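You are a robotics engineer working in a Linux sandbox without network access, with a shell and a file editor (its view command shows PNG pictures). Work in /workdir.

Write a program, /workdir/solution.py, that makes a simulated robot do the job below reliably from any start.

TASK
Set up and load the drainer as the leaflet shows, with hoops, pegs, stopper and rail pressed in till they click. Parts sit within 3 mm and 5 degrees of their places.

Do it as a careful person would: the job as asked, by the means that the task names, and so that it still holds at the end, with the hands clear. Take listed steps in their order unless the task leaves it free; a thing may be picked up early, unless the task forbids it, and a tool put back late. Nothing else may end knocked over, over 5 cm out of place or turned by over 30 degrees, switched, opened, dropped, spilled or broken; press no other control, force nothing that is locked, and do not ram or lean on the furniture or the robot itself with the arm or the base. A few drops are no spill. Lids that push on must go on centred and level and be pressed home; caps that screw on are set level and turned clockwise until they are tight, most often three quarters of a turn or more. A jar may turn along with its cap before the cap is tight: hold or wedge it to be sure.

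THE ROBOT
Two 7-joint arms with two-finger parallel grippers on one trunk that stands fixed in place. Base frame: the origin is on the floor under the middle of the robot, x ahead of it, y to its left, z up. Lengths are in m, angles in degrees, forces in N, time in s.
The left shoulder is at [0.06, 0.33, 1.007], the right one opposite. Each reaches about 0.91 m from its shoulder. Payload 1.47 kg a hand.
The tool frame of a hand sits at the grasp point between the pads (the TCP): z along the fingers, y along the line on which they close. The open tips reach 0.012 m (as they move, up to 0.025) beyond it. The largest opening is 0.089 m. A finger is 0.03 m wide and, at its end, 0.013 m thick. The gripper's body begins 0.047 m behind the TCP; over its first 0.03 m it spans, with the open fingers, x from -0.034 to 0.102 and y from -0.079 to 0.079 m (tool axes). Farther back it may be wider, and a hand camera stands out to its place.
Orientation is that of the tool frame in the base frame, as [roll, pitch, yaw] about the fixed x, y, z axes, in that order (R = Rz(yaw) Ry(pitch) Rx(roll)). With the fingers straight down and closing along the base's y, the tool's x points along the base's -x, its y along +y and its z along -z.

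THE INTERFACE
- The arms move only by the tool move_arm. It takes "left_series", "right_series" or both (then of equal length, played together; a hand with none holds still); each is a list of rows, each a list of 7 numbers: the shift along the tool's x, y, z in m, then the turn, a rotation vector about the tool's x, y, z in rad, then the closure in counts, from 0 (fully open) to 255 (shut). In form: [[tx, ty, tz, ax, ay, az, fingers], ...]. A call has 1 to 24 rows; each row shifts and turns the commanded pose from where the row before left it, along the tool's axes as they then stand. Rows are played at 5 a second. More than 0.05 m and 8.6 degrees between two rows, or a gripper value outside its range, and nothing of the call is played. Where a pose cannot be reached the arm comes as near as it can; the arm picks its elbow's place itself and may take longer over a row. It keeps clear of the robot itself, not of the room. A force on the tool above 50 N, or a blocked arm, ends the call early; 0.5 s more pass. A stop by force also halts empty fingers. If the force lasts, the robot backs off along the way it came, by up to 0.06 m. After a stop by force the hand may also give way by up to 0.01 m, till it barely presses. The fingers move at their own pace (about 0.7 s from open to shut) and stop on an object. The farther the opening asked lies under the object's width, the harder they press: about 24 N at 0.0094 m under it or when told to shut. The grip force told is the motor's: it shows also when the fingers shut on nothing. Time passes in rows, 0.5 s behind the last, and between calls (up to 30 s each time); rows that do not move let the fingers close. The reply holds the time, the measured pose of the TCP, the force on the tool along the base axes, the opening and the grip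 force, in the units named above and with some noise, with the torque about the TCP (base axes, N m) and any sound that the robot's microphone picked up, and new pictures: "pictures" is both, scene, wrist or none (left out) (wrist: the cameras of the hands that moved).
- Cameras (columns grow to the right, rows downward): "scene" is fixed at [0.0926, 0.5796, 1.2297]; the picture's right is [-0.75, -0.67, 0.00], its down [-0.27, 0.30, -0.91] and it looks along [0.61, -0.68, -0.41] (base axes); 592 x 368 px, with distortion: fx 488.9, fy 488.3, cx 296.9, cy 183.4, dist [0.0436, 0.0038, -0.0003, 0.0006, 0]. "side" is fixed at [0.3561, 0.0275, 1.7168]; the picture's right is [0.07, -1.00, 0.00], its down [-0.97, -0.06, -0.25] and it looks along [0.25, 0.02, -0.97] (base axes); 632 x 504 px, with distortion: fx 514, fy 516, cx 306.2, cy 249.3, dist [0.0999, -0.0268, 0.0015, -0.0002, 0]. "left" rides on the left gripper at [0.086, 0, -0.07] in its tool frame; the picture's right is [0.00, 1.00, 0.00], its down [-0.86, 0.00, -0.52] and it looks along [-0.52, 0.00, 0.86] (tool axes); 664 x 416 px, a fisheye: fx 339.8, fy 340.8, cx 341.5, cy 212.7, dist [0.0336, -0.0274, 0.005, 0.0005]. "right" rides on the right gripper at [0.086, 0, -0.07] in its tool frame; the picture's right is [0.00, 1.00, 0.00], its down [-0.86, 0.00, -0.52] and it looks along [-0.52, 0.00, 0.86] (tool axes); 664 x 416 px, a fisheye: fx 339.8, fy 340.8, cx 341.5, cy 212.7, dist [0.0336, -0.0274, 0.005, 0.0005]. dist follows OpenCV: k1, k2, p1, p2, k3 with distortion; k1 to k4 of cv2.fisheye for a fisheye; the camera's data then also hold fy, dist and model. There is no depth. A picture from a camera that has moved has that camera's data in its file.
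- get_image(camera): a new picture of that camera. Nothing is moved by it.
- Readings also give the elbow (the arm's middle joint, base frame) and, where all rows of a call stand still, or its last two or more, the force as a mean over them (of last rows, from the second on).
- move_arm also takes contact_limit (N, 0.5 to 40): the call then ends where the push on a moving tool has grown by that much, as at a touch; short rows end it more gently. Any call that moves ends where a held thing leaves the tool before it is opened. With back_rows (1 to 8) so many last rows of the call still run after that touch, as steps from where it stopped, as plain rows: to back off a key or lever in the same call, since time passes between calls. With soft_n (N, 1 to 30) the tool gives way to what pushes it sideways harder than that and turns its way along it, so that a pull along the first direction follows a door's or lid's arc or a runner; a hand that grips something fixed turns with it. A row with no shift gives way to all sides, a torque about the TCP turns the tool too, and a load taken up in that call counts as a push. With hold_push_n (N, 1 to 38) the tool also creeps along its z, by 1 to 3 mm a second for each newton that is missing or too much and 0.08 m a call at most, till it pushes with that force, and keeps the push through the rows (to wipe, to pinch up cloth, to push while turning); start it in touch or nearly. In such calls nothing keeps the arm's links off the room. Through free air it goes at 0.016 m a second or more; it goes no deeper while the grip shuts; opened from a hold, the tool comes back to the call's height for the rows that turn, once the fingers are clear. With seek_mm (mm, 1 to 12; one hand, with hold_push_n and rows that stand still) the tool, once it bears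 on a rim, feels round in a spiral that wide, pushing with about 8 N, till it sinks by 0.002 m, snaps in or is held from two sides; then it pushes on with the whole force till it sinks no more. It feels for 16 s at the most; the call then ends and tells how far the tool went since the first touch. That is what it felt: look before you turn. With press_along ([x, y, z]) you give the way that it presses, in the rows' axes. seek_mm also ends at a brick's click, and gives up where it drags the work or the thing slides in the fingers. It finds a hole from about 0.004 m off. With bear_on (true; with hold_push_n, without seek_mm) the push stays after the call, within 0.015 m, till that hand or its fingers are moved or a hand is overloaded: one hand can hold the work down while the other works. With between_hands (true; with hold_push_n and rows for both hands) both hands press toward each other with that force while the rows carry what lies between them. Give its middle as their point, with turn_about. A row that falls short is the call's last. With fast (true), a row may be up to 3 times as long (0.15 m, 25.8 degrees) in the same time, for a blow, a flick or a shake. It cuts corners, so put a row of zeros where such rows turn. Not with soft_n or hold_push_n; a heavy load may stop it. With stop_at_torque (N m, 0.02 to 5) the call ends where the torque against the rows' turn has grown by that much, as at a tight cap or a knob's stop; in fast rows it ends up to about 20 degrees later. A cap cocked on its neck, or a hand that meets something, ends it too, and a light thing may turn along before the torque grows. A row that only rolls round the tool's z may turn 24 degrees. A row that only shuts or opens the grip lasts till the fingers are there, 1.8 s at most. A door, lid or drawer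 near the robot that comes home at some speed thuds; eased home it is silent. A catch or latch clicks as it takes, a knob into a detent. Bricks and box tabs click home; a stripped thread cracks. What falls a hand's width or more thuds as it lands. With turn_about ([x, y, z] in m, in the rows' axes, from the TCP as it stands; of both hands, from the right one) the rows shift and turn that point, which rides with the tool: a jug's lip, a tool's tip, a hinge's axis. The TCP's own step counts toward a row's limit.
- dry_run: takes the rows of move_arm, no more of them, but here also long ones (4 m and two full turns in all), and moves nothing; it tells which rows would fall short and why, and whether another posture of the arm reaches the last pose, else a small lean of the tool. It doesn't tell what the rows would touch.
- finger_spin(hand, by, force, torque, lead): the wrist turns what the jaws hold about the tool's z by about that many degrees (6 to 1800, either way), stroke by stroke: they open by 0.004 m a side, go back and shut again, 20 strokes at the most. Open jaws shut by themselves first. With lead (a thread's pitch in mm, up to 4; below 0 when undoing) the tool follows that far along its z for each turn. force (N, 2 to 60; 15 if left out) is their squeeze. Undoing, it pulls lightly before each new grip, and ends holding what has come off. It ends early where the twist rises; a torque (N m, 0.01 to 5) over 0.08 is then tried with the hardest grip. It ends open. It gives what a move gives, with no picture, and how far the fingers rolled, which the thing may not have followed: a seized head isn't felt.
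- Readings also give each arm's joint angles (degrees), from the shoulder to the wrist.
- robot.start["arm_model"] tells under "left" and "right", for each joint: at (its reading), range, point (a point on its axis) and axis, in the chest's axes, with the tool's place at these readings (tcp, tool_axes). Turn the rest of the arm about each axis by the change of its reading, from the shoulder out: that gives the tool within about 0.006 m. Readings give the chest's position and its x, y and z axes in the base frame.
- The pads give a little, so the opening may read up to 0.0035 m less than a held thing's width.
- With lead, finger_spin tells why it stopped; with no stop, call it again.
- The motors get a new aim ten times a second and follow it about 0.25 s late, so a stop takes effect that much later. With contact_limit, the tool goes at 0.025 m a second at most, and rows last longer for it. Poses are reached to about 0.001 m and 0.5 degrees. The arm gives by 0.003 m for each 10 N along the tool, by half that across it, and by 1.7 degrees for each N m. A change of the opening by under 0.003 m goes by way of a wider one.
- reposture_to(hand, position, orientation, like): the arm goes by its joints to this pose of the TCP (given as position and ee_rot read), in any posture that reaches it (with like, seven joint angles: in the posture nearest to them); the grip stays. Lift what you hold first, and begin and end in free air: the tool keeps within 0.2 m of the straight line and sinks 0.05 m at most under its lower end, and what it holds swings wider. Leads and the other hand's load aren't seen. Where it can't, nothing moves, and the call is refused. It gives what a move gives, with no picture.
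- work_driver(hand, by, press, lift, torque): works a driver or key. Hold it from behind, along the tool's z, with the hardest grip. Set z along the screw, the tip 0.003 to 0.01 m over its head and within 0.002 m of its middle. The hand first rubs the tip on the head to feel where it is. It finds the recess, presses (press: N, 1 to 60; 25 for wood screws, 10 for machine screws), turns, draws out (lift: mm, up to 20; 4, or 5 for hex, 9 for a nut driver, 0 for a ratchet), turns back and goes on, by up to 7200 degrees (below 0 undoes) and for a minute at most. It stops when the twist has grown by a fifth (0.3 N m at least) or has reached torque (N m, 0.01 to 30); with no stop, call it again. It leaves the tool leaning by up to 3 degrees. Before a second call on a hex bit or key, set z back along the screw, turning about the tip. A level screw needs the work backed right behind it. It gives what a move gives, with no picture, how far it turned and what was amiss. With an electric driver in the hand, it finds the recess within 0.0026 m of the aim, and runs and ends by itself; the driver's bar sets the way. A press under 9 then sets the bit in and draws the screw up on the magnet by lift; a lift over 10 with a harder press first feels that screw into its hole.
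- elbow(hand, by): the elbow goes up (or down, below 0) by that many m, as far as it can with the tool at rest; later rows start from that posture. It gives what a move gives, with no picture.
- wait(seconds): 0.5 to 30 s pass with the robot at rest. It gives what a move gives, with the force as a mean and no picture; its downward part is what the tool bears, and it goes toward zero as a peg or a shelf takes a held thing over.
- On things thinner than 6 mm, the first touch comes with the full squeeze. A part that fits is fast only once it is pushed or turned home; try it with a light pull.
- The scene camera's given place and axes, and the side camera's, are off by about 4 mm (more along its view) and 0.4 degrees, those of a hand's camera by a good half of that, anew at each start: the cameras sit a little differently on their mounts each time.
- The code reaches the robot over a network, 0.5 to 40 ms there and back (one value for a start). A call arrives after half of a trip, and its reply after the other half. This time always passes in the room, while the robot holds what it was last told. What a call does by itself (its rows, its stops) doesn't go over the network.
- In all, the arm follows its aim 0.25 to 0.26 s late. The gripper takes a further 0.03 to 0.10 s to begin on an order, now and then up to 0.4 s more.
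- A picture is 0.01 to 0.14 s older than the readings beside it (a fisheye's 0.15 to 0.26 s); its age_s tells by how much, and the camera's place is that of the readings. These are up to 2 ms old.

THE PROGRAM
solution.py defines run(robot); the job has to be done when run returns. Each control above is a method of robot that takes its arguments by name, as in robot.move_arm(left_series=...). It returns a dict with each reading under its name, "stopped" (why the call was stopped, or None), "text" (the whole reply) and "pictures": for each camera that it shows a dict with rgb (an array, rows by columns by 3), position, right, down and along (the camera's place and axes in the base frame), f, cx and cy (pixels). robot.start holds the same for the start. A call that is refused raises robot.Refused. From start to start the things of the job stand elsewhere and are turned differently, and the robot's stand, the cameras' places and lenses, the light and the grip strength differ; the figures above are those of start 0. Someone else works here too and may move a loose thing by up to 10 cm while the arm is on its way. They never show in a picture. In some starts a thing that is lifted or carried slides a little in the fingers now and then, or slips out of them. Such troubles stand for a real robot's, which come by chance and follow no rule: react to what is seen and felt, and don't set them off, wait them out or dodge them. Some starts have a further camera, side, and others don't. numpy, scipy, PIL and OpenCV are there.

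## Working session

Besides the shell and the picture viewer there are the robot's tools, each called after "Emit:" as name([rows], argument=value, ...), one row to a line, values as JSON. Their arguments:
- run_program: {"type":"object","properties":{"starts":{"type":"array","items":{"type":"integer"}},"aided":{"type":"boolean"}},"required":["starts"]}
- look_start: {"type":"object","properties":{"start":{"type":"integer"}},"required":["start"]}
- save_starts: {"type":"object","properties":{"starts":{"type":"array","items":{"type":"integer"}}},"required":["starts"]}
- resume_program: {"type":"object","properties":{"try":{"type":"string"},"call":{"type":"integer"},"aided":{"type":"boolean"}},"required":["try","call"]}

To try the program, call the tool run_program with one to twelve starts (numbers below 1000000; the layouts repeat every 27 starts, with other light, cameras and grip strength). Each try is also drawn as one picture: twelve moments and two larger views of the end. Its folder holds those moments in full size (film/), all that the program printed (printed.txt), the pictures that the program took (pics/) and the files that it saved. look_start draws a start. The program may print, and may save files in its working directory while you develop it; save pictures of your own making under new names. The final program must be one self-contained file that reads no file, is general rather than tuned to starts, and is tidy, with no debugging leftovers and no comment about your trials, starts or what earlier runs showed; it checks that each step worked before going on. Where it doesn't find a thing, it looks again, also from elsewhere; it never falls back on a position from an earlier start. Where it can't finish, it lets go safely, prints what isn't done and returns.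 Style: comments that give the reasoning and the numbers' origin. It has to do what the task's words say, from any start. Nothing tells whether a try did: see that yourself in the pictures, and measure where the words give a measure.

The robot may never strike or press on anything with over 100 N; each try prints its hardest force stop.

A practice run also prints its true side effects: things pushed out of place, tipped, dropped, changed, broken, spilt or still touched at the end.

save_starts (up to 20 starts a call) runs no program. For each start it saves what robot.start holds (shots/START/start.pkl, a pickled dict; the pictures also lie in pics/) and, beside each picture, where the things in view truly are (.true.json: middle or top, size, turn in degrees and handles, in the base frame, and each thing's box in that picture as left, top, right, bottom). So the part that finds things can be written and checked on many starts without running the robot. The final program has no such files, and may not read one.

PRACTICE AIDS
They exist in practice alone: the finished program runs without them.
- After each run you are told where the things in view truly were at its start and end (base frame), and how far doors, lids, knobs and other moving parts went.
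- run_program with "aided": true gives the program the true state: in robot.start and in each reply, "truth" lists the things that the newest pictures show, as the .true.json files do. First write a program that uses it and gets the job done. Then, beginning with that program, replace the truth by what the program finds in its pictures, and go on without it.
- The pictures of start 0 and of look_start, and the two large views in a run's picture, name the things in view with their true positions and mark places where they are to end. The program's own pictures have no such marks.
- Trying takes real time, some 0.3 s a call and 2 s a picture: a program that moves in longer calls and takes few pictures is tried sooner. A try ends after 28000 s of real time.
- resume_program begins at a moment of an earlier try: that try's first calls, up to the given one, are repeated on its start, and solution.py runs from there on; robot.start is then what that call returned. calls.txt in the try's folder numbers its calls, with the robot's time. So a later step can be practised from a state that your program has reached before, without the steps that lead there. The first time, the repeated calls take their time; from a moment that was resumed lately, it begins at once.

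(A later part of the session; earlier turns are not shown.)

```bash
cd /workdir; cat src/4_arm.py src/5_moves.py
```

```text
# ---------------------------------------------------------------- the arms

class Trouble(Exception):
    """A step went wrong in a way that a new look and a new try may mend."""


class Arm:
    """One arm: its readings, its kinematics and its moves."""

    # Elbow up, with the wrist bent down, to either side, or up.
    SEEDS = np.radians([(0, 15, 0, 100, q5, q6, 0) for q5, q6 in ((0, 50), (-80, 50), (80, 50), (0, -45))])
    # The arm as balls: from the elbow to the wrist, then wrist, body, camera and fingers.
    FOREARM = np.linspace(0, 1, 5)[:, None]
    HAND = np.array([(0, 0, -0.17), (0, 0.04, -0.08), (0, -0.04, -0.08), (0.08, 0, -0.085),
                     (0, 0.03, -0.01), (0, -0.03, -0.01)])
    RADII = np.array([0.085, 0.075, 0.07, 0.07, 0.075, 0.06, 0.06, 0.06, 0.04, 0.045, 0.045])

    def __init__(self, robot, side):
        start, model = robot.start, robot.start["arm_model"][side]
        chest = pose(np.transpose(start["chest axes"]), start["chest position"])
        self.robot, self.side = robot, side
        self.pivots, self.axes = apply(chest, np.array(model["point"])), unit(model["axis"]) @ chest[:3, :3].T
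        self.zero, self.limits = np.radians(model["at"]), np.radians(model["range"])
        self.tool = chest @ pose(spin(spin_of(np.transpose(model["tool_axes"]))), model["tcp"])
        self.load = self.hold = None        # the thing in the hand, and its pose in the tool frame
        self.closure, self.heard = 0, ""
        self.read(start)
        self.aim = self.pose                # the commanded pose, which the rows shift and turn
        self.lens = start["pictures"][side]
        camera = np.column_stack([self.lens[axis] for axis in ("right", "down", "along")])
        self.mount = inverse(self.pose) @ pose(spin(spin_of(camera)), self.lens["position"])

    def read(self, reply):
        def reading(name):
            return np.array(reply[f"{self.side}_{name}"], float)

        self.pose = pose(Rotation.from_euler("xyz", reading("ee_rot"), degrees=True).as_matrix(), reading("position"))
        self.joints, self.width = np.radians(reading("joint angles")), float(reading("gripper_width"))
        self.heard += " ".join(text for text in reply["text"].splitlines() if text.startswith("heard"))
        if self.load:
            self.load.pose = self.pose @ self.hold

    @property
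    def shape(self):
        return hand_shape(round(self.width / MM))

    def forward(self, joints):
        """For a stack of postures: the tool's pose and each joint's pivot and axis."""
        turns = spin((joints - self.zero)[..., None] * self.axes)
        links = pose(turns, self.pivots - np.einsum("...ij,...j->...i", turns, self.pivots))
        for i in range(1, 7):
            links[..., i, :, :] = links[..., i - 1, :, :] @ links[..., i, :, :]
        pivots, axes = (np.einsum("...ij,...j->...i", links[..., :3, :3], v) for v in (self.pivots, self.axes))
        return links[..., 6, :, :] @ self.tool, pivots + links[..., :3, 3], axes

    def solve(self, goals, joints, rounds, ease=0.0):
        """Damped least squares, as the robot follows rows; ease draws the elbow upright.

        Gives the joints and whether they reach the goals. 0.3 m weighs turns against shifts.
        """
        for _ in range(rounds):
            tools, pivots, axes = self.forward(joints)
            miss = np.concatenate([(goals - tools)[..., :3, 3], 0.3 * spin_of(goals @ inverse(tools))], -1)
            slopes = np.concatenate([np.cross(axes, tools[..., None, :3, 3] - pivots), 0.3 * axes], -1)
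            drift = -ease * joints * (0, 0, 1, 0, 0.15, 0, 0)
            wanted = miss - np.einsum("...i,...ij->...j", drift, slopes)
            gram = np.swapaxes(slopes, -1, -2) @ slopes + 1e-4 * np.eye(6)
            change = drift + (slopes @ np.linalg.solve(gram, wanted[..., None]))[..., 0]
            joints = joints + change / np.maximum(1, np.abs(change).max(-1, keepdims=True) / 0.5)
        return joints, np.linalg.norm(miss, axis=-1) < 2 * MM

    def strain(self, joints):
        """What a posture costs: joints near their ends, the elbow swung out or nearly straight."""
        spare = np.degrees(np.minimum(joints - self.limits[:, 0], self.limits[:, 1] - joints))
        degrees = np.degrees(joints)
        cost = (2 * np.sum(np.maximum(1 - spare / 45, 0) ** 2, -1) + (degrees[..., 2] / 70) ** 2
                + (degrees[..., 4] / 150) ** 2 + np.maximum((70 - degrees[..., 3]) / 25, 0) ** 2)
        # The arm is at full stretch with the elbow at 28 degrees.
        return np.where((spare.min(-1) > 6) & (degrees[..., 3] > 38), cost, np.inf)

    def postures(self, goals):
        """For each goal a posture from each seed, and its strain (infinite if out of reach)."""
        flat = goals.reshape(-1, 4, 4)
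        joints = np.zeros((len(flat), len(self.SEEDS), 7))
        strain = np.full(joints.shape[:2], np.inf)
        # The wrist is 0.25 m behind the TCP and gets no farther than 0.74 m from the shoulder.
        within = np.linalg.norm(flat[:, :3, 3] - 0.25 * flat[:, :3, 2] - self.pivots[0], axis=1) < 0.74
        chosen = np.flatnonzero(within & (flat[:, 2, 2] < 0.1))
        if len(chosen):
            _, first, copies = np.unique(flat[chosen].reshape(-1, 16).round(2), axis=0,
                                         return_index=True, return_inverse=True)
            found, reached = self.solve(flat[chosen[first], None], np.tile(self.SEEDS, (len(first), 1, 1)), 22, 0.3)
            found = (found + np.pi) % (2 * np.pi) - np.pi
            joints[chosen] = found[copies.ravel()]
            strain[chosen] = np.where(reached, self.strain(found), np.inf)[copies.ravel()]
        return joints.reshape(goals.shape[:-2] + joints.shape[1:]), strain.reshape(goals.shape[:-2] + (-1,))

    def follow(self, path, joints):
        """The postures that the arm will take along a path, or None if it cannot keep to it."""
        track = []
        for goal in path:
            joints, reached = self.solve(goal, joints, 4)
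            # The robot slows down for a joint that has far to go; 25 degrees in a row is a wrist flip.
            if not reached or np.isinf(self.strain(joints)) or (track and np.abs(joints - track[-1]).max() > 0.44):
                return None
            track.append(joints)
        return np.array(track)

    def balls(self, joints):
        tools, pivots, _ = self.forward(np.atleast_2d(joints))
        forearm = pivots[:, None, 3] + self.FOREARM * (pivots[:, None, 4] - pivots[:, None, 3])
        return np.concatenate([forearm, apply(tools, self.HAND)], 1)

    def distance_to(self, other, joints):
        """How near this arm comes, in any of the postures, to the other arm and what they hold."""
        mine, theirs = self.balls(joints), other.balls(other.joints)[0]
        least = (np.linalg.norm(mine[:, :, None] - theirs, axis=-1) - self.RADII[:, None] - self.RADII).min()
        if self.load:
            middles = apply(self.forward(np.atleast_2d(joints))[0] @ self.hold, self.load.shape.middle)
            least = min(least, (np.linalg.norm(middles - theirs, axis=-1) - self.RADII).min() - self.load.shape.radius)
        if other.load:
            least = min(least, (np.linalg.norm(mine - other.load.middle, axis=-1) - self.RADII).min()
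                        - other.load.shape.radius)
        return least

    def command(self, rows, **options):
        """Play rows of six numbers; tells whether the arm was stopped."""
        reply = self.robot.move_arm(**{self.side + "_series": [[*row, self.closure] for row in rows.tolist()]}, **options)
        self.read(reply)
        self.aim = functools.reduce(np.matmul, pose(spin(rows[:, 3:]), rows[:, :3]), self.aim)
        if reply["stopped"] or "hold_push_n" in options or apart(self.aim, self.pose)[0] > 5 * MM:
            self.aim = self.pose
        if self.load and self.has_lost_it():
            raise Trouble(f"the {self.load.kind.name} has left the {self.side} hand")
        return bool(reply["stopped"])

    def has_lost_it(self):
        return self.width < self.gripped - min(5 * MM, self.gripped / 2)

    def play(self, path, **options):
        """Move through the poses, a row for each; tells whether the arm was stopped on the way."""
        steps = inverse(np.concatenate([[self.aim], path[:-1]])) @ path
        rows = np.column_stack([steps[:, :3, 3], spin_of(steps)])
        return any(self.command(rows[i:i + 24], **options) for i in range(0, len(rows), 24))

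    def move(self, path):
        """Follow a path through free air."""
        # Friction in the joints leaves the tool up to 3 mm short; more means that something is in the way.
        if self.play(path) or apart(self.pose, path[-1])[0] > 10 * MM:
            raise Trouble(f"the {self.side} arm did not get where it was sent")

    def feel(self, goal, force=3.0):
        """Move straight to a pose, slowly; tells whether a touch ended the move."""
        return self.play(line(self.aim, goal, 5 * MM, 2), contact_limit=force)

    def steady(self, goal, within):
        """Work the tool onto a pose; tells whether it touched something.

        The joints stick and slip, which scatters the tool by about 0.5 mm round
        its aim. Making up for all of a miss would add to that, so only half is.
        """
        for _ in range(6):
            miss = (goal - self.pose)[:3, 3] * (1, 1, 0.5)
            if np.linalg.norm(miss) < within and apart(self.pose, goal)[1] < 0.4:
                break
            self.aim = between(self.aim, self.pose, 0.5)
            if self.feel(goal):
                return True
        return False

    def jaws(self, opening):
        """Set the opening; the counts are evenly spread over the 89 mm."""
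        closure = max(round(255 * (1 - opening / 0.0889)), 0)
        if closure != self.closure:
            self.closure = closure
            self.command(np.zeros((2, 6)))

    def take(self, thing, hold):
        self.load, self.hold, self.gripped = thing, hold, self.width
        thing.pose = self.pose @ hold

    def let_go(self, opening):
        self.load = None
        self.jaws(opening)

    def reposture(self, goal, joints):
        orientation = Rotation.from_matrix(goal[:3, :3]).as_euler("xyz", degrees=True)
        try:
            self.read(self.robot.reposture_to(hand=self.side, position=goal[:3, 3].tolist(),
                                              orientation=orientation.tolist(), like=np.degrees(joints).tolist()))
        except self.robot.Refused as refusal:
            raise Trouble(f"the {self.side} arm cannot change its posture") from refusal
        self.aim = goal if apart(goal, self.pose)[0] < 5 * MM else self.pose


# ---------------------------------------------------------------- planning and moving

DOWN = about(EX, 180)       # fingers down, camera on the far side
BACK_OFF, RISE = 0.025, 0.045   # the hand leaves a grip along its fingers, then upward
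SPARE_TO_TAKE, SPARE_TO_LEAVE = (12 * MM, 7 * MM), 7 * MM    # opening beyond the part's width
# How far the finger tips reach past the gripped point, and what a shallow grip costs.
DEPTHS = [(12 * MM, 0), (9 * MM, 0.1), (6 * MM, 0.3), (4 * MM, 0.6), (3 * MM, 0.9), (2 * MM, 1.4)]


def hover_over(tool):
    return shifted(tool @ at(z=-BACK_OFF), RISE * EZ)


def aimed(eyes, target, headings):
    """Camera poses at the eyes that look at the target; the picture's top points to the heading."""
    along = unit(np.asarray(target) - eyes)
    right = unit(np.cross(along, spin(np.radians(headings)[..., None] * EZ)[..., 0]))
    return pose(np.stack(np.broadcast_arrays(right, np.cross(along, right), along), -1), eyes)


def effort(a, b):
    """What it costs to go from one posture to another; a quarter turn of one joint costs 0.4."""
    return 0.16 * np.sum((a - b) ** 2, -1)


class Grip:
    """A planned way to hold a thing: hold is the thing's pose in the tool frame."""

    def __init__(self, arm, hold, width, spare, posture, cost):
        self.arm, self.hold, self.width, self.spare = arm, hold, width, spare
        self.posture, self.cost = posture, cost


class Mover:
    """Moves the two arms among the things that are known."""

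    def __init__(self, robot):
        self.robot = robot
        self.arms = [Arm(robot, side) for side in ("left", "right")]
        self.things, self.room = [], []

    def other(self, arm):
        return self.arms[arm is self.arms[0]]

    def obstacles(self, but=None):
        return [thing for thing in self.things + self.room if thing is not but]

    def route(self, arm, start, joints, goal, posture, hand, load=None, hold=None):
        """The lowest way up, across and down that is clear: its poses and postures, or None.

        On the way across the tool turns as it would if every joint went evenly
        to its new angle. That takes the way round that the joints' ranges allow.
        """
        step, turn, margin = (0.03, 6, 0.014) if load else (0.04, 7.5, 0.022)
        turns = arm.forward(np.linspace(joints, posture, 21))[0]
        count = int(max(apart(start, goal)[0] / step, 20 * apart(turns[:-1], turns[1:])[1].max() / turn)) + 2
        direct = pose(arm.forward(np.linspace(joints, posture, count))[0][:, :3, :3],
                      np.linspace(start[:3, 3], goal[:3, 3], count))
        direct[0], direct[-1] = start, goal
        obstacles = self.obstacles(load)
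        for lift in (0, 0.02, 0.04, 0.06, 0.08, 0.10, 0.125, 0.15, 0.18, 0.22, 0.26):
            across = direct.copy()
            across[:, 2, 3] = np.maximum(direct[:, 2, 3], direct[:, 2, 3].min() + lift)
            if gaps(hand, across, obstacles, margin).min() < margin:
                continue
            if load and gaps(load.shape, across @ hold, obstacles, margin).min() < margin:
                continue
            # The repeated poses at both corners keep the lagging arm from cutting them.
            path = np.concatenate([line(start, across[0], step, turn), across, across[-1:],
                                   line(across[-1], goal, step, turn)])
            track = arm.follow(path, joints)
            if track is None:
                return None
            forearm = arm.balls(track)[:, :len(arm.FOREARM)].reshape(-1, 3)
            if all(t.shape.nearest(apply(inverse(t.pose), forearm), 0.08) >= 0.08 for t in obstacles):
                return path, track
        return None

    def make_way(self, arm, track):
        """Send the other arm away if this one would come within 3 cm of it."""
        if arm.distance_to(self.other(arm), track) < 0.03 and not self.other(arm).load:
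            self.park(self.other(arm))

    def follow_route(self, arm, path, track):
        self.make_way(arm, track)
        arm.move(path)

    def rest_pose(self, arm):
        """Before its own shoulder, well above the table and out of the other arm's way."""
        return at(0.42, np.sign(arm.pivots[0, 1]) * 0.42, 1.05) @ about(EY, -15) @ DOWN

    def park(self, arm):
        rest = self.rest_pose(arm)
        postures, strains = arm.postures(rest)
        way = self.route(arm, arm.pose, arm.joints, rest, postures[np.argmin(strains)], arm.shape)
        if way and arm.distance_to(self.other(arm), way[1]) > 0:
            arm.move(way[0])
        else:
            self.withdraw(arm)
            arm.reposture(rest, postures[np.argmin(strains)])

    def withdraw(self, arm):
        """Straight up and back to the arm's place of rest, without turning the tool."""
        raised = shifted(arm.pose, max(0.97 - arm.pose[2, 3], 0) * EZ)
        back = pose(arm.pose[:3, :3], self.rest_pose(arm)[:3, 3])
        arm.play(np.concatenate([line(arm.pose, raised), line(raised, back)]))

    def travel(self, arm, goal, posture):
        """Bring an empty hand to a pose, in about the given posture."""
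        way = self.route(arm, arm.pose, arm.joints, goal, posture, arm.shape)
        if not way or np.degrees(np.abs(way[1][-1] - posture)).max() > 25:
            # Rows cannot set the elbow; that takes a move by the joints, away from the table.
            outward = unit((goal[:3, 3] - arm.pivots[0]) * (1, 1, 0))
            gate, joints = pose(goal[:3, :3], arm.pivots[0] + 0.48 * outward + 0.04 * EZ), posture
            for station in line(goal, gate):
                joints = arm.solve(station, joints, 4)[0]
            self.withdraw(arm)
            self.make_way(arm, np.linspace(arm.joints, joints, 20))
            arm.reposture(gate, joints)
            way = self.route(arm, arm.pose, arm.joints, goal, posture, arm.shape)
            if not way:
                raise Trouble(f"the {arm.side} arm finds no way")
        self.follow_route(arm, *way)

    def clearance(self, tool, width, spare, thing):
        """How near the hand comes to other things at a grip: open on the way there, shut above it."""
        rises = np.array([0, 0.02, 0.045, 0.08])[:, None] * EZ
        way_in = np.concatenate([[tool @ at(z=-BACK_OFF / 2)], shifted(tool @ at(z=-BACK_OFF), rises)])
        obstacles, least = self.obstacles(thing), 8 * MM
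        for opening, places in ((width + spare, tool[None]), (width, shifted(tool, rises)), (width + spare, way_in)):
            if least > 0:
                least = gaps(hand_shape(round(opening / MM)), places, obstacles, least).min()
        return least

    def plan(self, thing, goals, lift, extra=0.0):
        """The best grip with which one arm can carry a thing to one of the goals, or None.

        lift is the offset from a goal at which the carrying ends; extra is a
        cost for each goal. Reach is worked out for all grips at once, the slower
        collision checks only for those that may still beat the best so far.
        """
        kind, options = thing.kind, []
        nominal = kind.frames @ at(z=-0.015)
        for arm in self.arms:
            first, before = arm.postures(thing.pose @ nominal)
            last, after = arm.postures(goals[:, None] @ nominal)
            costs = before[:, :, None] + after[:, :, None] + effort(first[:, :, None], last[:, :, None])
            costs = costs.reshape(*costs.shape[:2], -1)
            least = costs.min(-1) + kind.costs + np.reshape(extra, (-1, 1))
            for k, g in np.argwhere(np.isfinite(least)):
                i, j = divmod(np.argmin(costs[k, g]), len(arm.SEEDS))
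                options.append((least[k, g], arm, goals[k], g, first[g, i], last[k, g, j]))
        known = {}

        def squeeze(tool, width, spare):
            """What it costs to bring the hand that close to things; under 1 mm is too close."""
            key = (tool.round(4) + 0.0).tobytes(), width, spare
            if key not in known:
                gap = self.clearance(tool, width, spare, thing)
                known[key] = 1.5 * (1 - gap / (8 * MM)) ** 2 if gap > 1 * MM else np.inf
            return known[key]

        best, failures = None, 0
        for cost, arm, goal, g, first, last in sorted(options, key=lambda option: option[0]):
            bound, choice, width = best.cost - 0.05 if best else np.inf, None, kind.widths[g]
            if cost >= bound or failures > 25:
                break
            for (depth, shallow), (narrow, spare) in itertools.product(DEPTHS, enumerate(SPARE_TO_TAKE)):
                hold = at(z=tip_reach(width) - depth) @ inverse(kind.frames[g])
                total = cost + shallow + 0.4 * narrow
                if total < bound:
                    total += squeeze(thing.pose @ inverse(hold), width, spare)
                if total < bound:
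                    total += squeeze(goal @ inverse(hold), width, SPARE_TO_LEAVE)
                if total < bound and all(hand_shape(round((width + s) / MM)).nearest(apply(hold, kind.shape.points), MM)
                                         >= MM for s in (spare, SPARE_TO_LEAVE)):
                    bound, choice = total, Grip(arm, hold, width, spare, None, total)
            if choice:
                tool = thing.pose @ inverse(choice.hold)
                first = arm.solve(tool, first, 6)[0]
                approach = arm.follow(line(tool, hover_over(tool)), first)
                if approach is not None and self.carriage(arm, tool, first, thing, choice.hold, width, goal, last, lift):
                    choice.posture, best = approach[-1], choice
                else:
                    failures += 1
        return best

    def carriage(self, arm, tool, joints, thing, hold, width, goal, posture, lift):
        """The route of a held thing to its place above the goal, if the arm can also finish from there."""
        final = goal @ inverse(hold)
        above = shifted(final, lift)
        way = self.route(arm, tool, joints, above, arm.solve(above, posture, 8)[0],
                         hand_shape(round(width / MM)), thing, hold)
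        if way and arm.follow(np.concatenate([line(above, final), line(final, hover_over(final))]), way[1][-1]) is not None:
            return way
        return None

    def carry(self, arm, goals, lift):
        """Carry what the arm holds to above the easiest of the goals; gives that goal."""
        finals = goals @ inverse(arm.hold)
        postures, strains = arm.postures(finals)
        costs = strains + effort(postures, arm.joints)
        ways = []
        for k in np.argsort(costs.min(1)):
            if np.isinf(costs[k].min()) or (ways and costs[k].min() > min(w[0] for w in ways)):
                break
            gap = self.clearance(finals[k], arm.width, SPARE_TO_LEAVE, arm.load)
            way = gap > 0 and self.carriage(arm, arm.pose, arm.joints, arm.load, arm.hold, arm.width,
                                            goals[k], postures[k, np.argmin(costs[k])], lift)
            if way:
                ways.append((costs[k].min() + 1.5 * (1 - gap / (8 * MM)) ** 2, k, way))
        if not ways:
            raise Trouble(f"there is no way to carry the {arm.load.kind.name}")
        _, k, way = min(ways)
        self.follow_route(arm, *way)
        return goals[k]

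    def hands(self):
        return [(arm.shape, arm.pose) for arm in self.arms]

    def vantage(self, arm, points, but, others):
        """The best pose from which an arm's camera sees the points: (cost, tool, posture).

        It should differ in direction from the other cameras' (a list of
        places), since one view says little about distance along its own line.
        """
        target = points.mean(0)
        ways = [(about(EZ, heading) @ about(EY, slope))[:3, 2]
                for heading in range(0, 360, 30) for slope in (15, 35, 55)]
        eyes = target + np.concatenate([np.array(ways) * distance for distance in (0.24, 0.32)])
        tools = aimed(eyes[:, None], target, np.arange(0, 360, 30)).reshape(-1, 4, 4) @ inverse(arm.mount)
        tools = tools[tools[:, 2, 2] < -0.45]
        postures, strains = arm.postures(tools)
        costs = 0.6 * strains + 2 * effort(postures, arm.joints) + 0.4      # 0.4: for moving at all
        postures = np.vstack([arm.joints, postures[np.arange(len(tools)), costs.argmin(1)]])
        tools, costs = np.concatenate([[arm.pose], tools]), np.r_[0, costs.min(1)]
        rays = (tools @ arm.mount)[:, :3, 3] - target
        costs += (np.linalg.norm(rays, axis=1) / 0.3) ** 2
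        for place in others:
            costs += 3 * (unit(rays) @ unit(place - target)) ** 4
        partner = self.other(arm)
        blockers = [(t.shape, t.pose) for t in self.things if t is not but]
        best = (np.inf, None, None)
        for i in np.argsort(costs):
            if costs[i] >= best[0]:
                break
            if partner.load and arm.distance_to(partner, postures[i]) < 0.05:
                continue
            if gaps(arm.shape, tools[i:i + 1], self.obstacles(), 0.04)[0] < 0.04:
                continue
            sight = Sight(arm, tools[i], [(arm.shape, tools[i]), (partner.shape, partner.pose)])
            total = costs[i] + 5 * (1 - sight.shows(points, blockers).mean())
            if total < best[0]:
                best = (total, tools[i], postures[i])
        return best

    def look(self, *arms):
        """A picture from each of the arms. A still row first: a picture is up to 0.26 s old."""
        reply = self.robot.move_arm(pictures="wrist", **{a.side + "_series": [[0] * 6 + [a.closure]] for a in arms})
        for arm in self.arms:
            arm.read(reply)
        return [View(reply["pictures"][arm.side]["rgb"], arm, self.hands()) for arm in arms]
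```

```bash
cd /workdir; cat src/6_job.py
```

```text
# ---------------------------------------------------------------- finding things

# Where the left camera stands, the point on the table that it looks at, and
# the heading of its picture's top; mirrored for the right. The headings differ
# so that an error in a camera's mount cannot pass for a shift of the base.
SURVEY = [((0.53, 0.10, 1.05), (0.66, 0.04), -140), ((0.75, 0.04, 1.05), (0.68, 0.02), -60),
          ((0.79, 0.27, 1.04), (0.72, 0.23), 0), ((0.60, 0.38, 1.06), (0.65, 0.28), 60)]
# Tall things first: once known, they explain what they hide and what looks like the others.
PARTS = [(SAUCERS, 2), (GLASSES, 2), (RAILS, 1), (HOOPS, 3), (CUPS, 1), (PEGS, 2), (DIVIDERS, 1), (STOPPERS, 1)]
GOOD_MATCH = 0.5            # a part in its true pose gets 0.6 to 0.9; its look-alikes seldom get 0.5


class Finder(Mover):
    """Finds the things, and keeps track of them."""

    def __init__(self, robot):
        super().__init__(robot)
        self.board, self.holders = None, {}     # holders: thing -> what it has been put into

    def all_of(self, kind):
        return [thing for thing in self.things if thing.kind is kind]

    def survey(self):
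        """Find the base, calibrate both cameras on it, then find the board and the parts."""
        start = [View(self.robot.start["pictures"][arm.side]["rgb"], arm, self.hands()) for arm in self.arms]
        views = []
        for shift in (0, -0.08):
            for arm, side in zip(self.arms, (1, -1)):
                for eye, target, heading in SURVEY:
                    camera = aimed(np.add(eye, (shift, 0, -shift)) * (1, side, 1),
                                   (target[0], target[1] * side, 0.75), heading * side)
                    tool = camera @ inverse(arm.mount)
                    postures, strains = arm.postures(tool)
                    self.travel(arm, tool, postures[np.argmin(strains + effort(postures, arm.joints))])
                    views += self.look(arm)
            if self.calibrate(start, views):
                break
        else:
            raise Trouble("the base and the parts board are nowhere to be seen")
        corners = apply(self.board.pose, BOARD.corners)
        search = Search(views, corners.min(0) - 0.06, corners.max(0) + 0.06, 2 * MM)
        for kind, count in PARTS:
            self.identify(kind, count, search, kind.stances[:1], (0, -BOARD_THICKNESS))
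        for kind, count in PARTS:
            for _ in range(count - len(self.all_of(kind))):
                self.identify(kind, 1, search, kind.stances, (0, -BOARD_THICKNESS)) or self.seek(kind)

    def calibrate(self, start, views):
        """The base is large and rich in edges, so it shows how the cameras really sit."""
        search, mounts = Search(views, (0.4, -0.6), (0.95, 0.6), 5 * MM), [arm.mount for arm in self.arms]
        for guess in search.guesses(TRAY, TRAY.stances, np.arange(0.70, 0.81, 0.01), 3):
            base = Thing(TRAY, guess)
            fit({base: doubt(6, (0.3, 0.3, 2))}, views, [], 14)
            for window in (12, 5):
                found = fit({base: doubt(3, (0.3, 0.3, 1))}, start + views, [], window, self.arms)
            if match(found) > 0.6:
                boards = [Thing(PARTS_BOARD, guess) for guess in
                          search.guesses(PARTS_BOARD, [UPRIGHT], [base.pose[2, 3]], 3)]
                self.board = max(boards, key=lambda board: match(
                    fit({board: doubt((5, 5, 0.05), (0.01, 0.01, 1.5))}, views, [base], 14)))
                self.things, self.room = [base, self.board], [Thing(SURROUNDINGS, self.board.pose)]
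                return True
            for arm, mount in zip(self.arms, mounts):
                arm.mount = mount
        return False

    def merit(self, thing, views, spread, window):
        """Fit a guess and tell how well edges and colour bear it out; 0 if they do not."""
        edges = match(fit({thing: spread}, views, self.things, window))
        colour = tint(thing, views, self.things)
        core = apply(thing.pose, thing.kind.core)
        taken = any(t.shape.nearest(apply(inverse(t.pose), core), MM) < -MM
                    or t.kind is thing.kind and np.linalg.norm(t.middle - thing.middle) < 10 * MM
                    for t in self.things)
        # A saucer's only colour is a thin blue rim.
        pale = colour < (0.12 if thing.kind is SAUCERS else 0.24)
        return 0 if taken or pale or edges < GOOD_MATCH else edges * np.sqrt(colour)

    def identify(self, kind, count, search, stances, heights):
        """Add up to count things of a kind to what is known; heights are in mm above the board."""
        guesses = search.guesses(kind, stances, self.board.pose[2, 3] + np.array(heights) * MM, count + 5)
        things = [Thing(kind, guess) for guess in guesses]
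        merits = [self.merit(thing, search.views, doubt(3, 3), 8) for thing in things]
        if not any(merits):
            # It may lie askew, over an edge or on another thing: tip the best guesses all ways.
            for guess, heading in itertools.product(guesses[:2], range(0, 360, 60)):
                top = apply(guess, kind.shape.middle) + kind.shape.radius / 2 * EZ
                things.append(Thing(kind, at(*top) @ about(about(EZ, heading)[:3, 0], 11) @ at(*-top) @ guess))
                fit({things[-1]: doubt(6, 7)}, search.views, self.things, 14)
                merits.append(self.merit(things[-1], search.views, doubt(2, 3), 6))
        added = []
        for i in np.argsort(merits)[::-1]:
            if merits[i] and len(added) < count and self.merit(things[i], search.views, doubt(1, 1), 4):
                added.append(things[i])
                self.things.append(things[i])
        return added

    def look_round(self, spot, count=3):
        """Pictures of a spot on the table from different sides, by the hands that are free."""
        points = spot + lattice((-0.07, 0, 0.07), (-0.07, 0, 0.07), (0,))
        points[:, 2] = self.board.pose[2, 3] + 0.03
        views = []
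        for _ in range(count):
            others = [view.camera[:3, 3] for view in views]
            choices = {arm: self.vantage(arm, points, None, others) for arm in self.arms if not arm.load}
            arm = min(choices, key=lambda a: choices[a][0])
            if np.isfinite(choices[arm][0]):
                self.travel(arm, *choices[arm][1:])
                views += self.look(arm)
        return views

    def seek(self, kind, near=None):
        """Look for a thing: where it was last, then all along the board. Gives it, or None."""
        spots = list(apply(self.board.pose, lattice((0.27, 0, -0.27), (0.06, -0.08), (0,))))
        if near is not None:
            spots = [near] + sorted(spots, key=lambda spot: np.linalg.norm(spot - near))
        for spot in spots:
            views = self.look_round(spot)
            search = Search(views, spot - 0.15, spot + 0.15, 2 * MM)
            for thing in self.identify(kind, 1, search, kind.stances, (-BOARD_THICKNESS, 0, FLOOR)):
                return thing
        return None

    def put(self, thing, place):
        """Give a thing a new pose; what it holds goes along."""
        for part in [part for part, holder in self.holders.items() if holder is thing]:
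            self.put(part, place @ inverse(thing.pose) @ part.pose)
        thing.pose = place

    def confirm(self, thing, views, spreads):
        """Refit a thing, with growing doubt, till the views bear it out; tells whether they do."""
        first = thing.pose
        for spread, window in spreads:
            good = match(fit({thing: spread}, views, self.things, window)) > GOOD_MATCH
            place, thing.pose = thing.pose, first
            if good:
                self.put(thing, place)
                return True
        return False

    def still_there(self, thing, views):
        """Whether a thing rests about where it is thought to. It keeps its height and tilt."""
        return self.confirm(thing, views, [(doubt((1.5, 1.5, 0.5), (0.7, 0.7, 1.5)), 10),
                                           (doubt((5, 5, 1.5), (3, 3, 6)), 24)])

    def find_again(self, thing):
        """Look for a thing that is not where it should be."""
        parts = [part for part in self.holders if part is not thing and self.root(part) is thing]
        self.things = [t for t in self.things if t is not thing and t not in parts]
        self.holders.pop(thing, None)
        found = self.seek(thing.kind, thing.middle)
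        if found:
            self.put(thing, found.pose)
            self.things[self.things.index(found)] = thing
            self.things += parts

    def root(self, thing):
        return self.root(self.holders[thing]) if thing in self.holders else thing

    def audit(self, views, but):
        """Make sure that no loose thing in full view has been moved by someone else."""
        for thing in list(self.things):
            if thing in (but, self.board) or thing in self.holders:
                continue
            found = traces([thing], views, self.things)
            if sum(t.weight.sum() for t in found) > 10 and match(found) < 0.25 and not self.still_there(thing, views):
                self.find_again(thing)
                raise Trouble(f"the {thing.kind.name} was not where it had been")


# ---------------------------------------------------------------- the job

class Step:
    """One part to be put in its place.

    place is its pose in the frame of its holder. entry lists the offsets (mm)
    by which it gets there: at the first it is measured, well clear of
    everything, and from the last it goes straight down. within (mm) is how
    closely it must be aimed.
    """

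    def __init__(self, kind, holder, place, entry, within, clicks=False):
        self.kind, self.holder, self.place, self.clicks = kind, holder, place, clicks
        self.entry, self.within = np.array(entry) * MM, within * MM
        self.part = None


def socket(kind, spot, depth):
    return Step(kind, TRAY, at(*np.array([*spot, FLOOR]) * MM), [(0, 0, depth + 16), (0, 0, depth + 3)], 0.6, True)


def leaflet():
    """The leaflet's steps 2 to 9; step 1 is the base as it stands."""
    return ([socket(HOOPS, slot, 12) for slot in HOOP_SLOTS]
            + [socket(PEGS, spot, 12) for spot in PEG_SOCKETS]
            + [socket(STOPPERS, DRAIN, 8), socket(RAILS, RAIL_SLOT, 12)]
            # The hook lies on the top bar, the cup's wall 1.5 mm from the bars. The cup
            # comes down well away from them and moves over once its foot is past.
            + [Step(CUPS, RAILS, at(-19.7 * MM, 0, 27 * MM), [(-15, 0, 30), (-6, 0, 18), (-1, 0, 16)], 0.8),
               Step(DIVIDERS, CUPS, at(-6.5 * MM, 0, 3 * MM), [(0, 0, 100), (0, 0, 86)], 0.3)]
            # A saucer stands on the two ledges, its back 1.7 mm from a hoop. The one farther
            # from the pegs goes first, as the hand leans toward the pegs.
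            + [Step(SAUCERS, TRAY, at((x - 7.3) * MM, 0, 81.4 * MM) @ about(EY, 90), [(0, 0, 82), (0, 0, 68)], 0.7)
               for x in (-95, -65)]
            + [Step(GLASSES, TRAY, at(*np.array([*spot, FLOOR]) * MM), [(0, 0, 75), (0, 0, 18)], 0.7)
               for spot in PEG_SOCKETS])


class Job(Finder):
    """Carries out the leaflet."""

    def __init__(self, robot):
        super().__init__(robot)
        self.steps = leaflet()

    def holder_of(self, step):
        holders = self.all_of(step.holder) or [self.seek(step.holder)]
        if not holders[0]:
            raise Trouble(f"the {step.holder.name} is nowhere to be seen")
        return holders[0]

    def goal_of(self, step):
        """The part's goal, and the offsets of its entry, in the base frame."""
        holder = self.holder_of(step).pose
        if step.holder is RAILS:
            # The rail looks the same either way round; the cup hangs on the side of the pegs.
            holder = min(holder @ RAILS.twins, key=lambda twin: apart(twin, self.all_of(TRAY)[0].pose)[1])
        return holder @ step.place, step.entry @ holder[:3, :3].T

    def fetch(self, thing, grip):
        """Look at the thing once more from close by, then grip it."""
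        arm, planned = grip.arm, thing.pose
        self.travel(arm, hover_over(thing.pose @ inverse(grip.hold)), grip.posture)
        arm.jaws(grip.width + grip.spare)
        views = self.look(arm)
        if not self.still_there(thing, views):
            arm.jaws(1)
            self.find_again(thing)
            raise Trouble(f"the {thing.kind.name} was not where it had been")
        self.audit(views, thing)
        tool = thing.pose @ inverse(grip.hold)
        if thing.misfit(planned)[0] > 4 * MM or thing.misfit(planned)[1] > 6:
            raise Trouble(f"the {thing.kind.name} has shifted")
        touched = arm.feel(tool @ at(z=-BACK_OFF)) or arm.feel(tool @ at(z=-4 * MM)) or arm.steady(tool, 0.8 * MM)
        if touched and apart(arm.pose, tool)[0] > 2.5 * MM:
            self.leave(arm)
            raise Trouble(f"the hand met something on its way to the {thing.kind.name}")
        arm.jaws(0)
        # The pads give, so the opening may read up to 3.5 mm under the part's width.
        if not max(grip.width - 4 * MM, 1.2 * MM) < arm.width < grip.width + 3 * MM:
            arm.jaws(grip.width + grip.spare)
            self.leave(arm)
            raise Trouble(f"the fingers did not close well on the {thing.kind.name}")
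        self.holders.pop(thing, None)
        arm.take(thing, grip.hold)

    def leave(self, arm):
        back = arm.pose @ at(z=-BACK_OFF)
        arm.move(np.concatenate([line(arm.pose, back, 9 * MM), line(back, shifted(back, RISE * EZ), 0.025)]))

    def watch(self, arm):
        """Bring the other arm to where its camera sees what this one holds; gives the arms that look."""
        thing, observer = arm.load, self.other(arm)
        points = apply(thing.pose, thing.shape.points[::len(thing.shape.points) // 60])
        cost, tool, posture = self.vantage(observer, points, thing, [(arm.pose @ arm.mount)[:3, 3]])
        if np.isinf(cost):
            return [arm]
        if apart(observer.pose, tool)[0] > MM:
            self.travel(observer, tool, posture)
        return [arm, observer]

    def measure(self, arm, step, lookers):
        """Find the held thing in the fingers, and its holder; gives how far the thing had slid."""
        thing, holder, views = arm.load, self.holder_of(step), self.look(*lookers)
        believed, axes = thing.pose, arm.pose[:3, :3]
        lever = thing.middle - apply(arm.pose, 0.015 * EZ)
        # The pads fix it along the line on which they close, but it can slide and turn between them.
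        if not self.confirm(thing, views, [(doubt((2, 0.4, 2), (1, 2, 1), axes, lever), 10),
                                           (doubt((6, 0.8, 6), (3, 8, 3), axes, lever), 30)]):
            raise Trouble(f"the {thing.kind.name} cannot be made out in the hand")
        arm.hold = inverse(arm.pose) @ thing.pose
        if holder is not self.board and not self.still_there(holder, views):
            raise Trouble(f"the {holder.kind.name} is not where it had been")
        return np.linalg.norm(apply(thing.pose, thing.shape.corners) - apply(believed, thing.shape.corners), axis=1).max()

    def height_left(self, arm, step):
        return arm.load.pose[2, 3] - self.goal_of(step)[0][2, 3]

    def lower(self, arm, step, aside):
        """Aim the held thing and let it down till it bears; tells whether it got to its seat."""
        goal, entry = self.goal_of(step)
        final = shifted(arm.load.twin_of(goal) @ inverse(arm.hold), aside)
        for offset in entry[1:]:
            if arm.feel(shifted(final, offset + 2 * MM * EZ)):
                return False
        if arm.steady(shifted(final, entry[-1]), step.within):
            return False
        # Short rows where it enters and where it lands, for the arm stops 0.25 s late.
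        heights = entry[-1][2] - np.r_[np.arange(2, 15, 2), np.arange(19, 120, 5)] * MM
        heights = np.r_[heights[heights > 5 * MM], np.arange(4, -9, -2) * MM]
        arm.play(shifted(final, heights[:, None] * EZ), contact_limit=3)
        return self.height_left(arm, step) < 3.5 * MM

    def press(self, arm, seated):
        """Press the held part home; tells whether it clicked. It takes 8 to 10 N."""
        if seated and "snap" not in arm.heard:
            arm.play(line(arm.pose, shifted(arm.pose, -0.022 * EZ), 3 * MM), contact_limit=13)
        if "snap" not in arm.heard:
            arm.command(np.zeros((5, 6)), hold_push_n=20, seek_mm=3, press_along=(-arm.pose[2, :3]).tolist())
        return "snap" in arm.heard

    def deliver(self, arm, step):
        """Carry the held thing to its place, set it down and let go; gives the arms that saw it."""
        goal, entry = self.goal_of(step)
        self.carry(arm, goal @ step.kind.twins, entry[0])
        lookers, arm.heard = self.watch(arm), ""
        for aside in (0, 0, 0.7, -0.7, 1.4, -1.4):
            self.measure(arm, step, lookers)
            above = shifted(arm.pose, 0)
            seated = self.lower(arm, step, aside * MM * self.goal_of(step)[0][:3, 1])
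            if self.press(arm, seated) if step.clicks else seated:
                break
            arm.move(line(arm.pose, shifted(arm.pose, (above - arm.pose)[2, 3] * EZ), 0.01))
            arm.move(line(arm.pose, above, 0.01))
        else:
            raise Trouble(f"the {step.kind.name} will not go into its place")
        arm.let_go(arm.width + SPARE_TO_LEAVE)
        self.leave(arm)
        return lookers

    def check(self, thing, step, views):
        """Measure a part in its place against the task's 3 mm and 5 degrees."""
        holder = self.holder_of(step)
        self.still_there(holder, views)
        if not self.confirm(thing, views, [(doubt(1.5, 2), 10), (doubt(5, 6), 24)]):
            self.find_again(thing)
        distance, angle = thing.misfit(self.goal_of(step)[0])
        if thing not in self.things or distance > 3 * MM or angle > 5:
            raise Trouble(f"the {thing.kind.name} is {distance / MM:.1f} mm and {angle:.0f} degrees off its place")
        self.holders[thing], step.part = holder, thing
        print(f"{thing.kind.name}: in place, {distance / MM:.1f} mm and {angle:.1f} degrees off")

    def free_places(self, kind, stances, count):
        """Poses in which a thing can rest on the board with the most room round it."""
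        spots = self.board.pose @ pose(place=lattice(np.arange(-0.26, 0.27, 0.02), np.arange(-0.08, 0.03, 0.02), (0,)))
        others = [t for t in self.things if t.kind is not kind or t in self.holders]
        points = np.vstack([apply(t.pose, t.shape.points) for t in others])
        points = points[points[:, 2] > self.board.pose[2, 3] + 3 * MM]
        room = np.array([np.linalg.norm(points[:, :2] - spot[:2, 3], axis=1).min() for spot in spots])
        places = []
        for _ in range(count):
            spot = spots[np.argmax(room)]
            room[apart(spots, spot)[0] < 0.08] = 0
            places += [spot @ about(EZ, heading) @ stance for stance in stances for heading in range(0, 360, 30)]
        return np.array(places)

    def resting_step(self, kind, place):
        return Step(kind, PARTS_BOARD, inverse(self.board.pose) @ place, [(0, 0, 22), (0, 0, 8)], 1.5)

    def do(self, step):
        """One try at a step."""
        goal, entry = self.goal_of(step)
        loose = [t for t in self.all_of(step.kind) if t not in self.holders] or [self.seek(step.kind)]
        if not loose[0]:
            raise Trouble(f"no {step.kind.name} is to be seen")
        plans = {thing: self.plan(thing, goal @ step.kind.twins, entry[0]) for thing in loose}
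        plans = {thing: grip for thing, grip in plans.items() if grip}
        if not plans:
            return self.turn_round(loose[0], step)
        thing = min(plans, key=lambda t: plans[t].cost)
        self.fetch(thing, plans[thing])
        lookers = self.deliver(plans[thing].arm, step)
        self.check(thing, step, self.look(*lookers))

    def turn_round(self, thing, step):
        """No single grip serves both ends: lay the thing down so that one does."""
        goal, entry = self.goal_of(step)
        places, lies = self.free_places(thing.kind, thing.kind.stances[:2], 2), thing.pose
        extra = np.full(len(places), np.inf)
        for i, place in enumerate(places):
            thing.pose = place
            if gaps(thing.shape, shifted(place, 5 * MM * EZ)[None], self.obstacles(thing), 4 * MM)[0] >= 4 * MM:
                onward = self.plan(thing, goal @ step.kind.twins, entry[0])
                extra[i] = onward.cost if onward else np.inf
        thing.pose = lies
        grip = self.plan(thing, places, 0.022 * EZ, extra)
        if not grip:
            raise Trouble(f"no grip on the {thing.kind.name} is within reach")
        self.fetch(thing, grip)
        self.lay_down(grip.arm, places[extra < extra.min() + 2])

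    def lay_down(self, arm, places):
        thing = arm.load
        step = self.resting_step(thing.kind, self.carry(arm, places, 0.022 * EZ))
        self.lower(arm, step, 0)
        arm.let_go(arm.width + SPARE_TO_LEAVE)
        self.leave(arm)

    def recover(self):
        """Get both hands empty and clear, and find what they have lost."""
        for arm in self.arms:
            thing = arm.load
            if thing and arm.width < arm.gripped - 2.5 * MM:
                arm.let_go(1)
                arm.play(line(arm.pose, shifted(arm.pose, 0.05 * EZ)))
                self.find_again(thing)
            elif thing:
                self.lay_down(arm, self.free_places(thing.kind, thing.kind.stances[:2], 3))

    def work(self):
        self.survey()
        for step in self.steps:
            for _ in range(3):
                try:
                    if not step.part:
                        self.recover()
                        self.do(step)
                except Trouble as trouble:
                    print(f"{step.kind.name}: {trouble}")
            if not step.part:
                return

    def finish(self):
        self.recover()
        for arm in self.arms:
            self.park(arm)


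def run(robot):
    job = Job(robot)
    for stage in (job.work, job.finish):
        try:
            stage()
        except Trouble as trouble:
            print(trouble)
    undone = [step.kind.name for step in job.steps if not step.part]
    print("Not done: " + ", ".join(undone) if undone else "The drainer is set up and loaded.")
```

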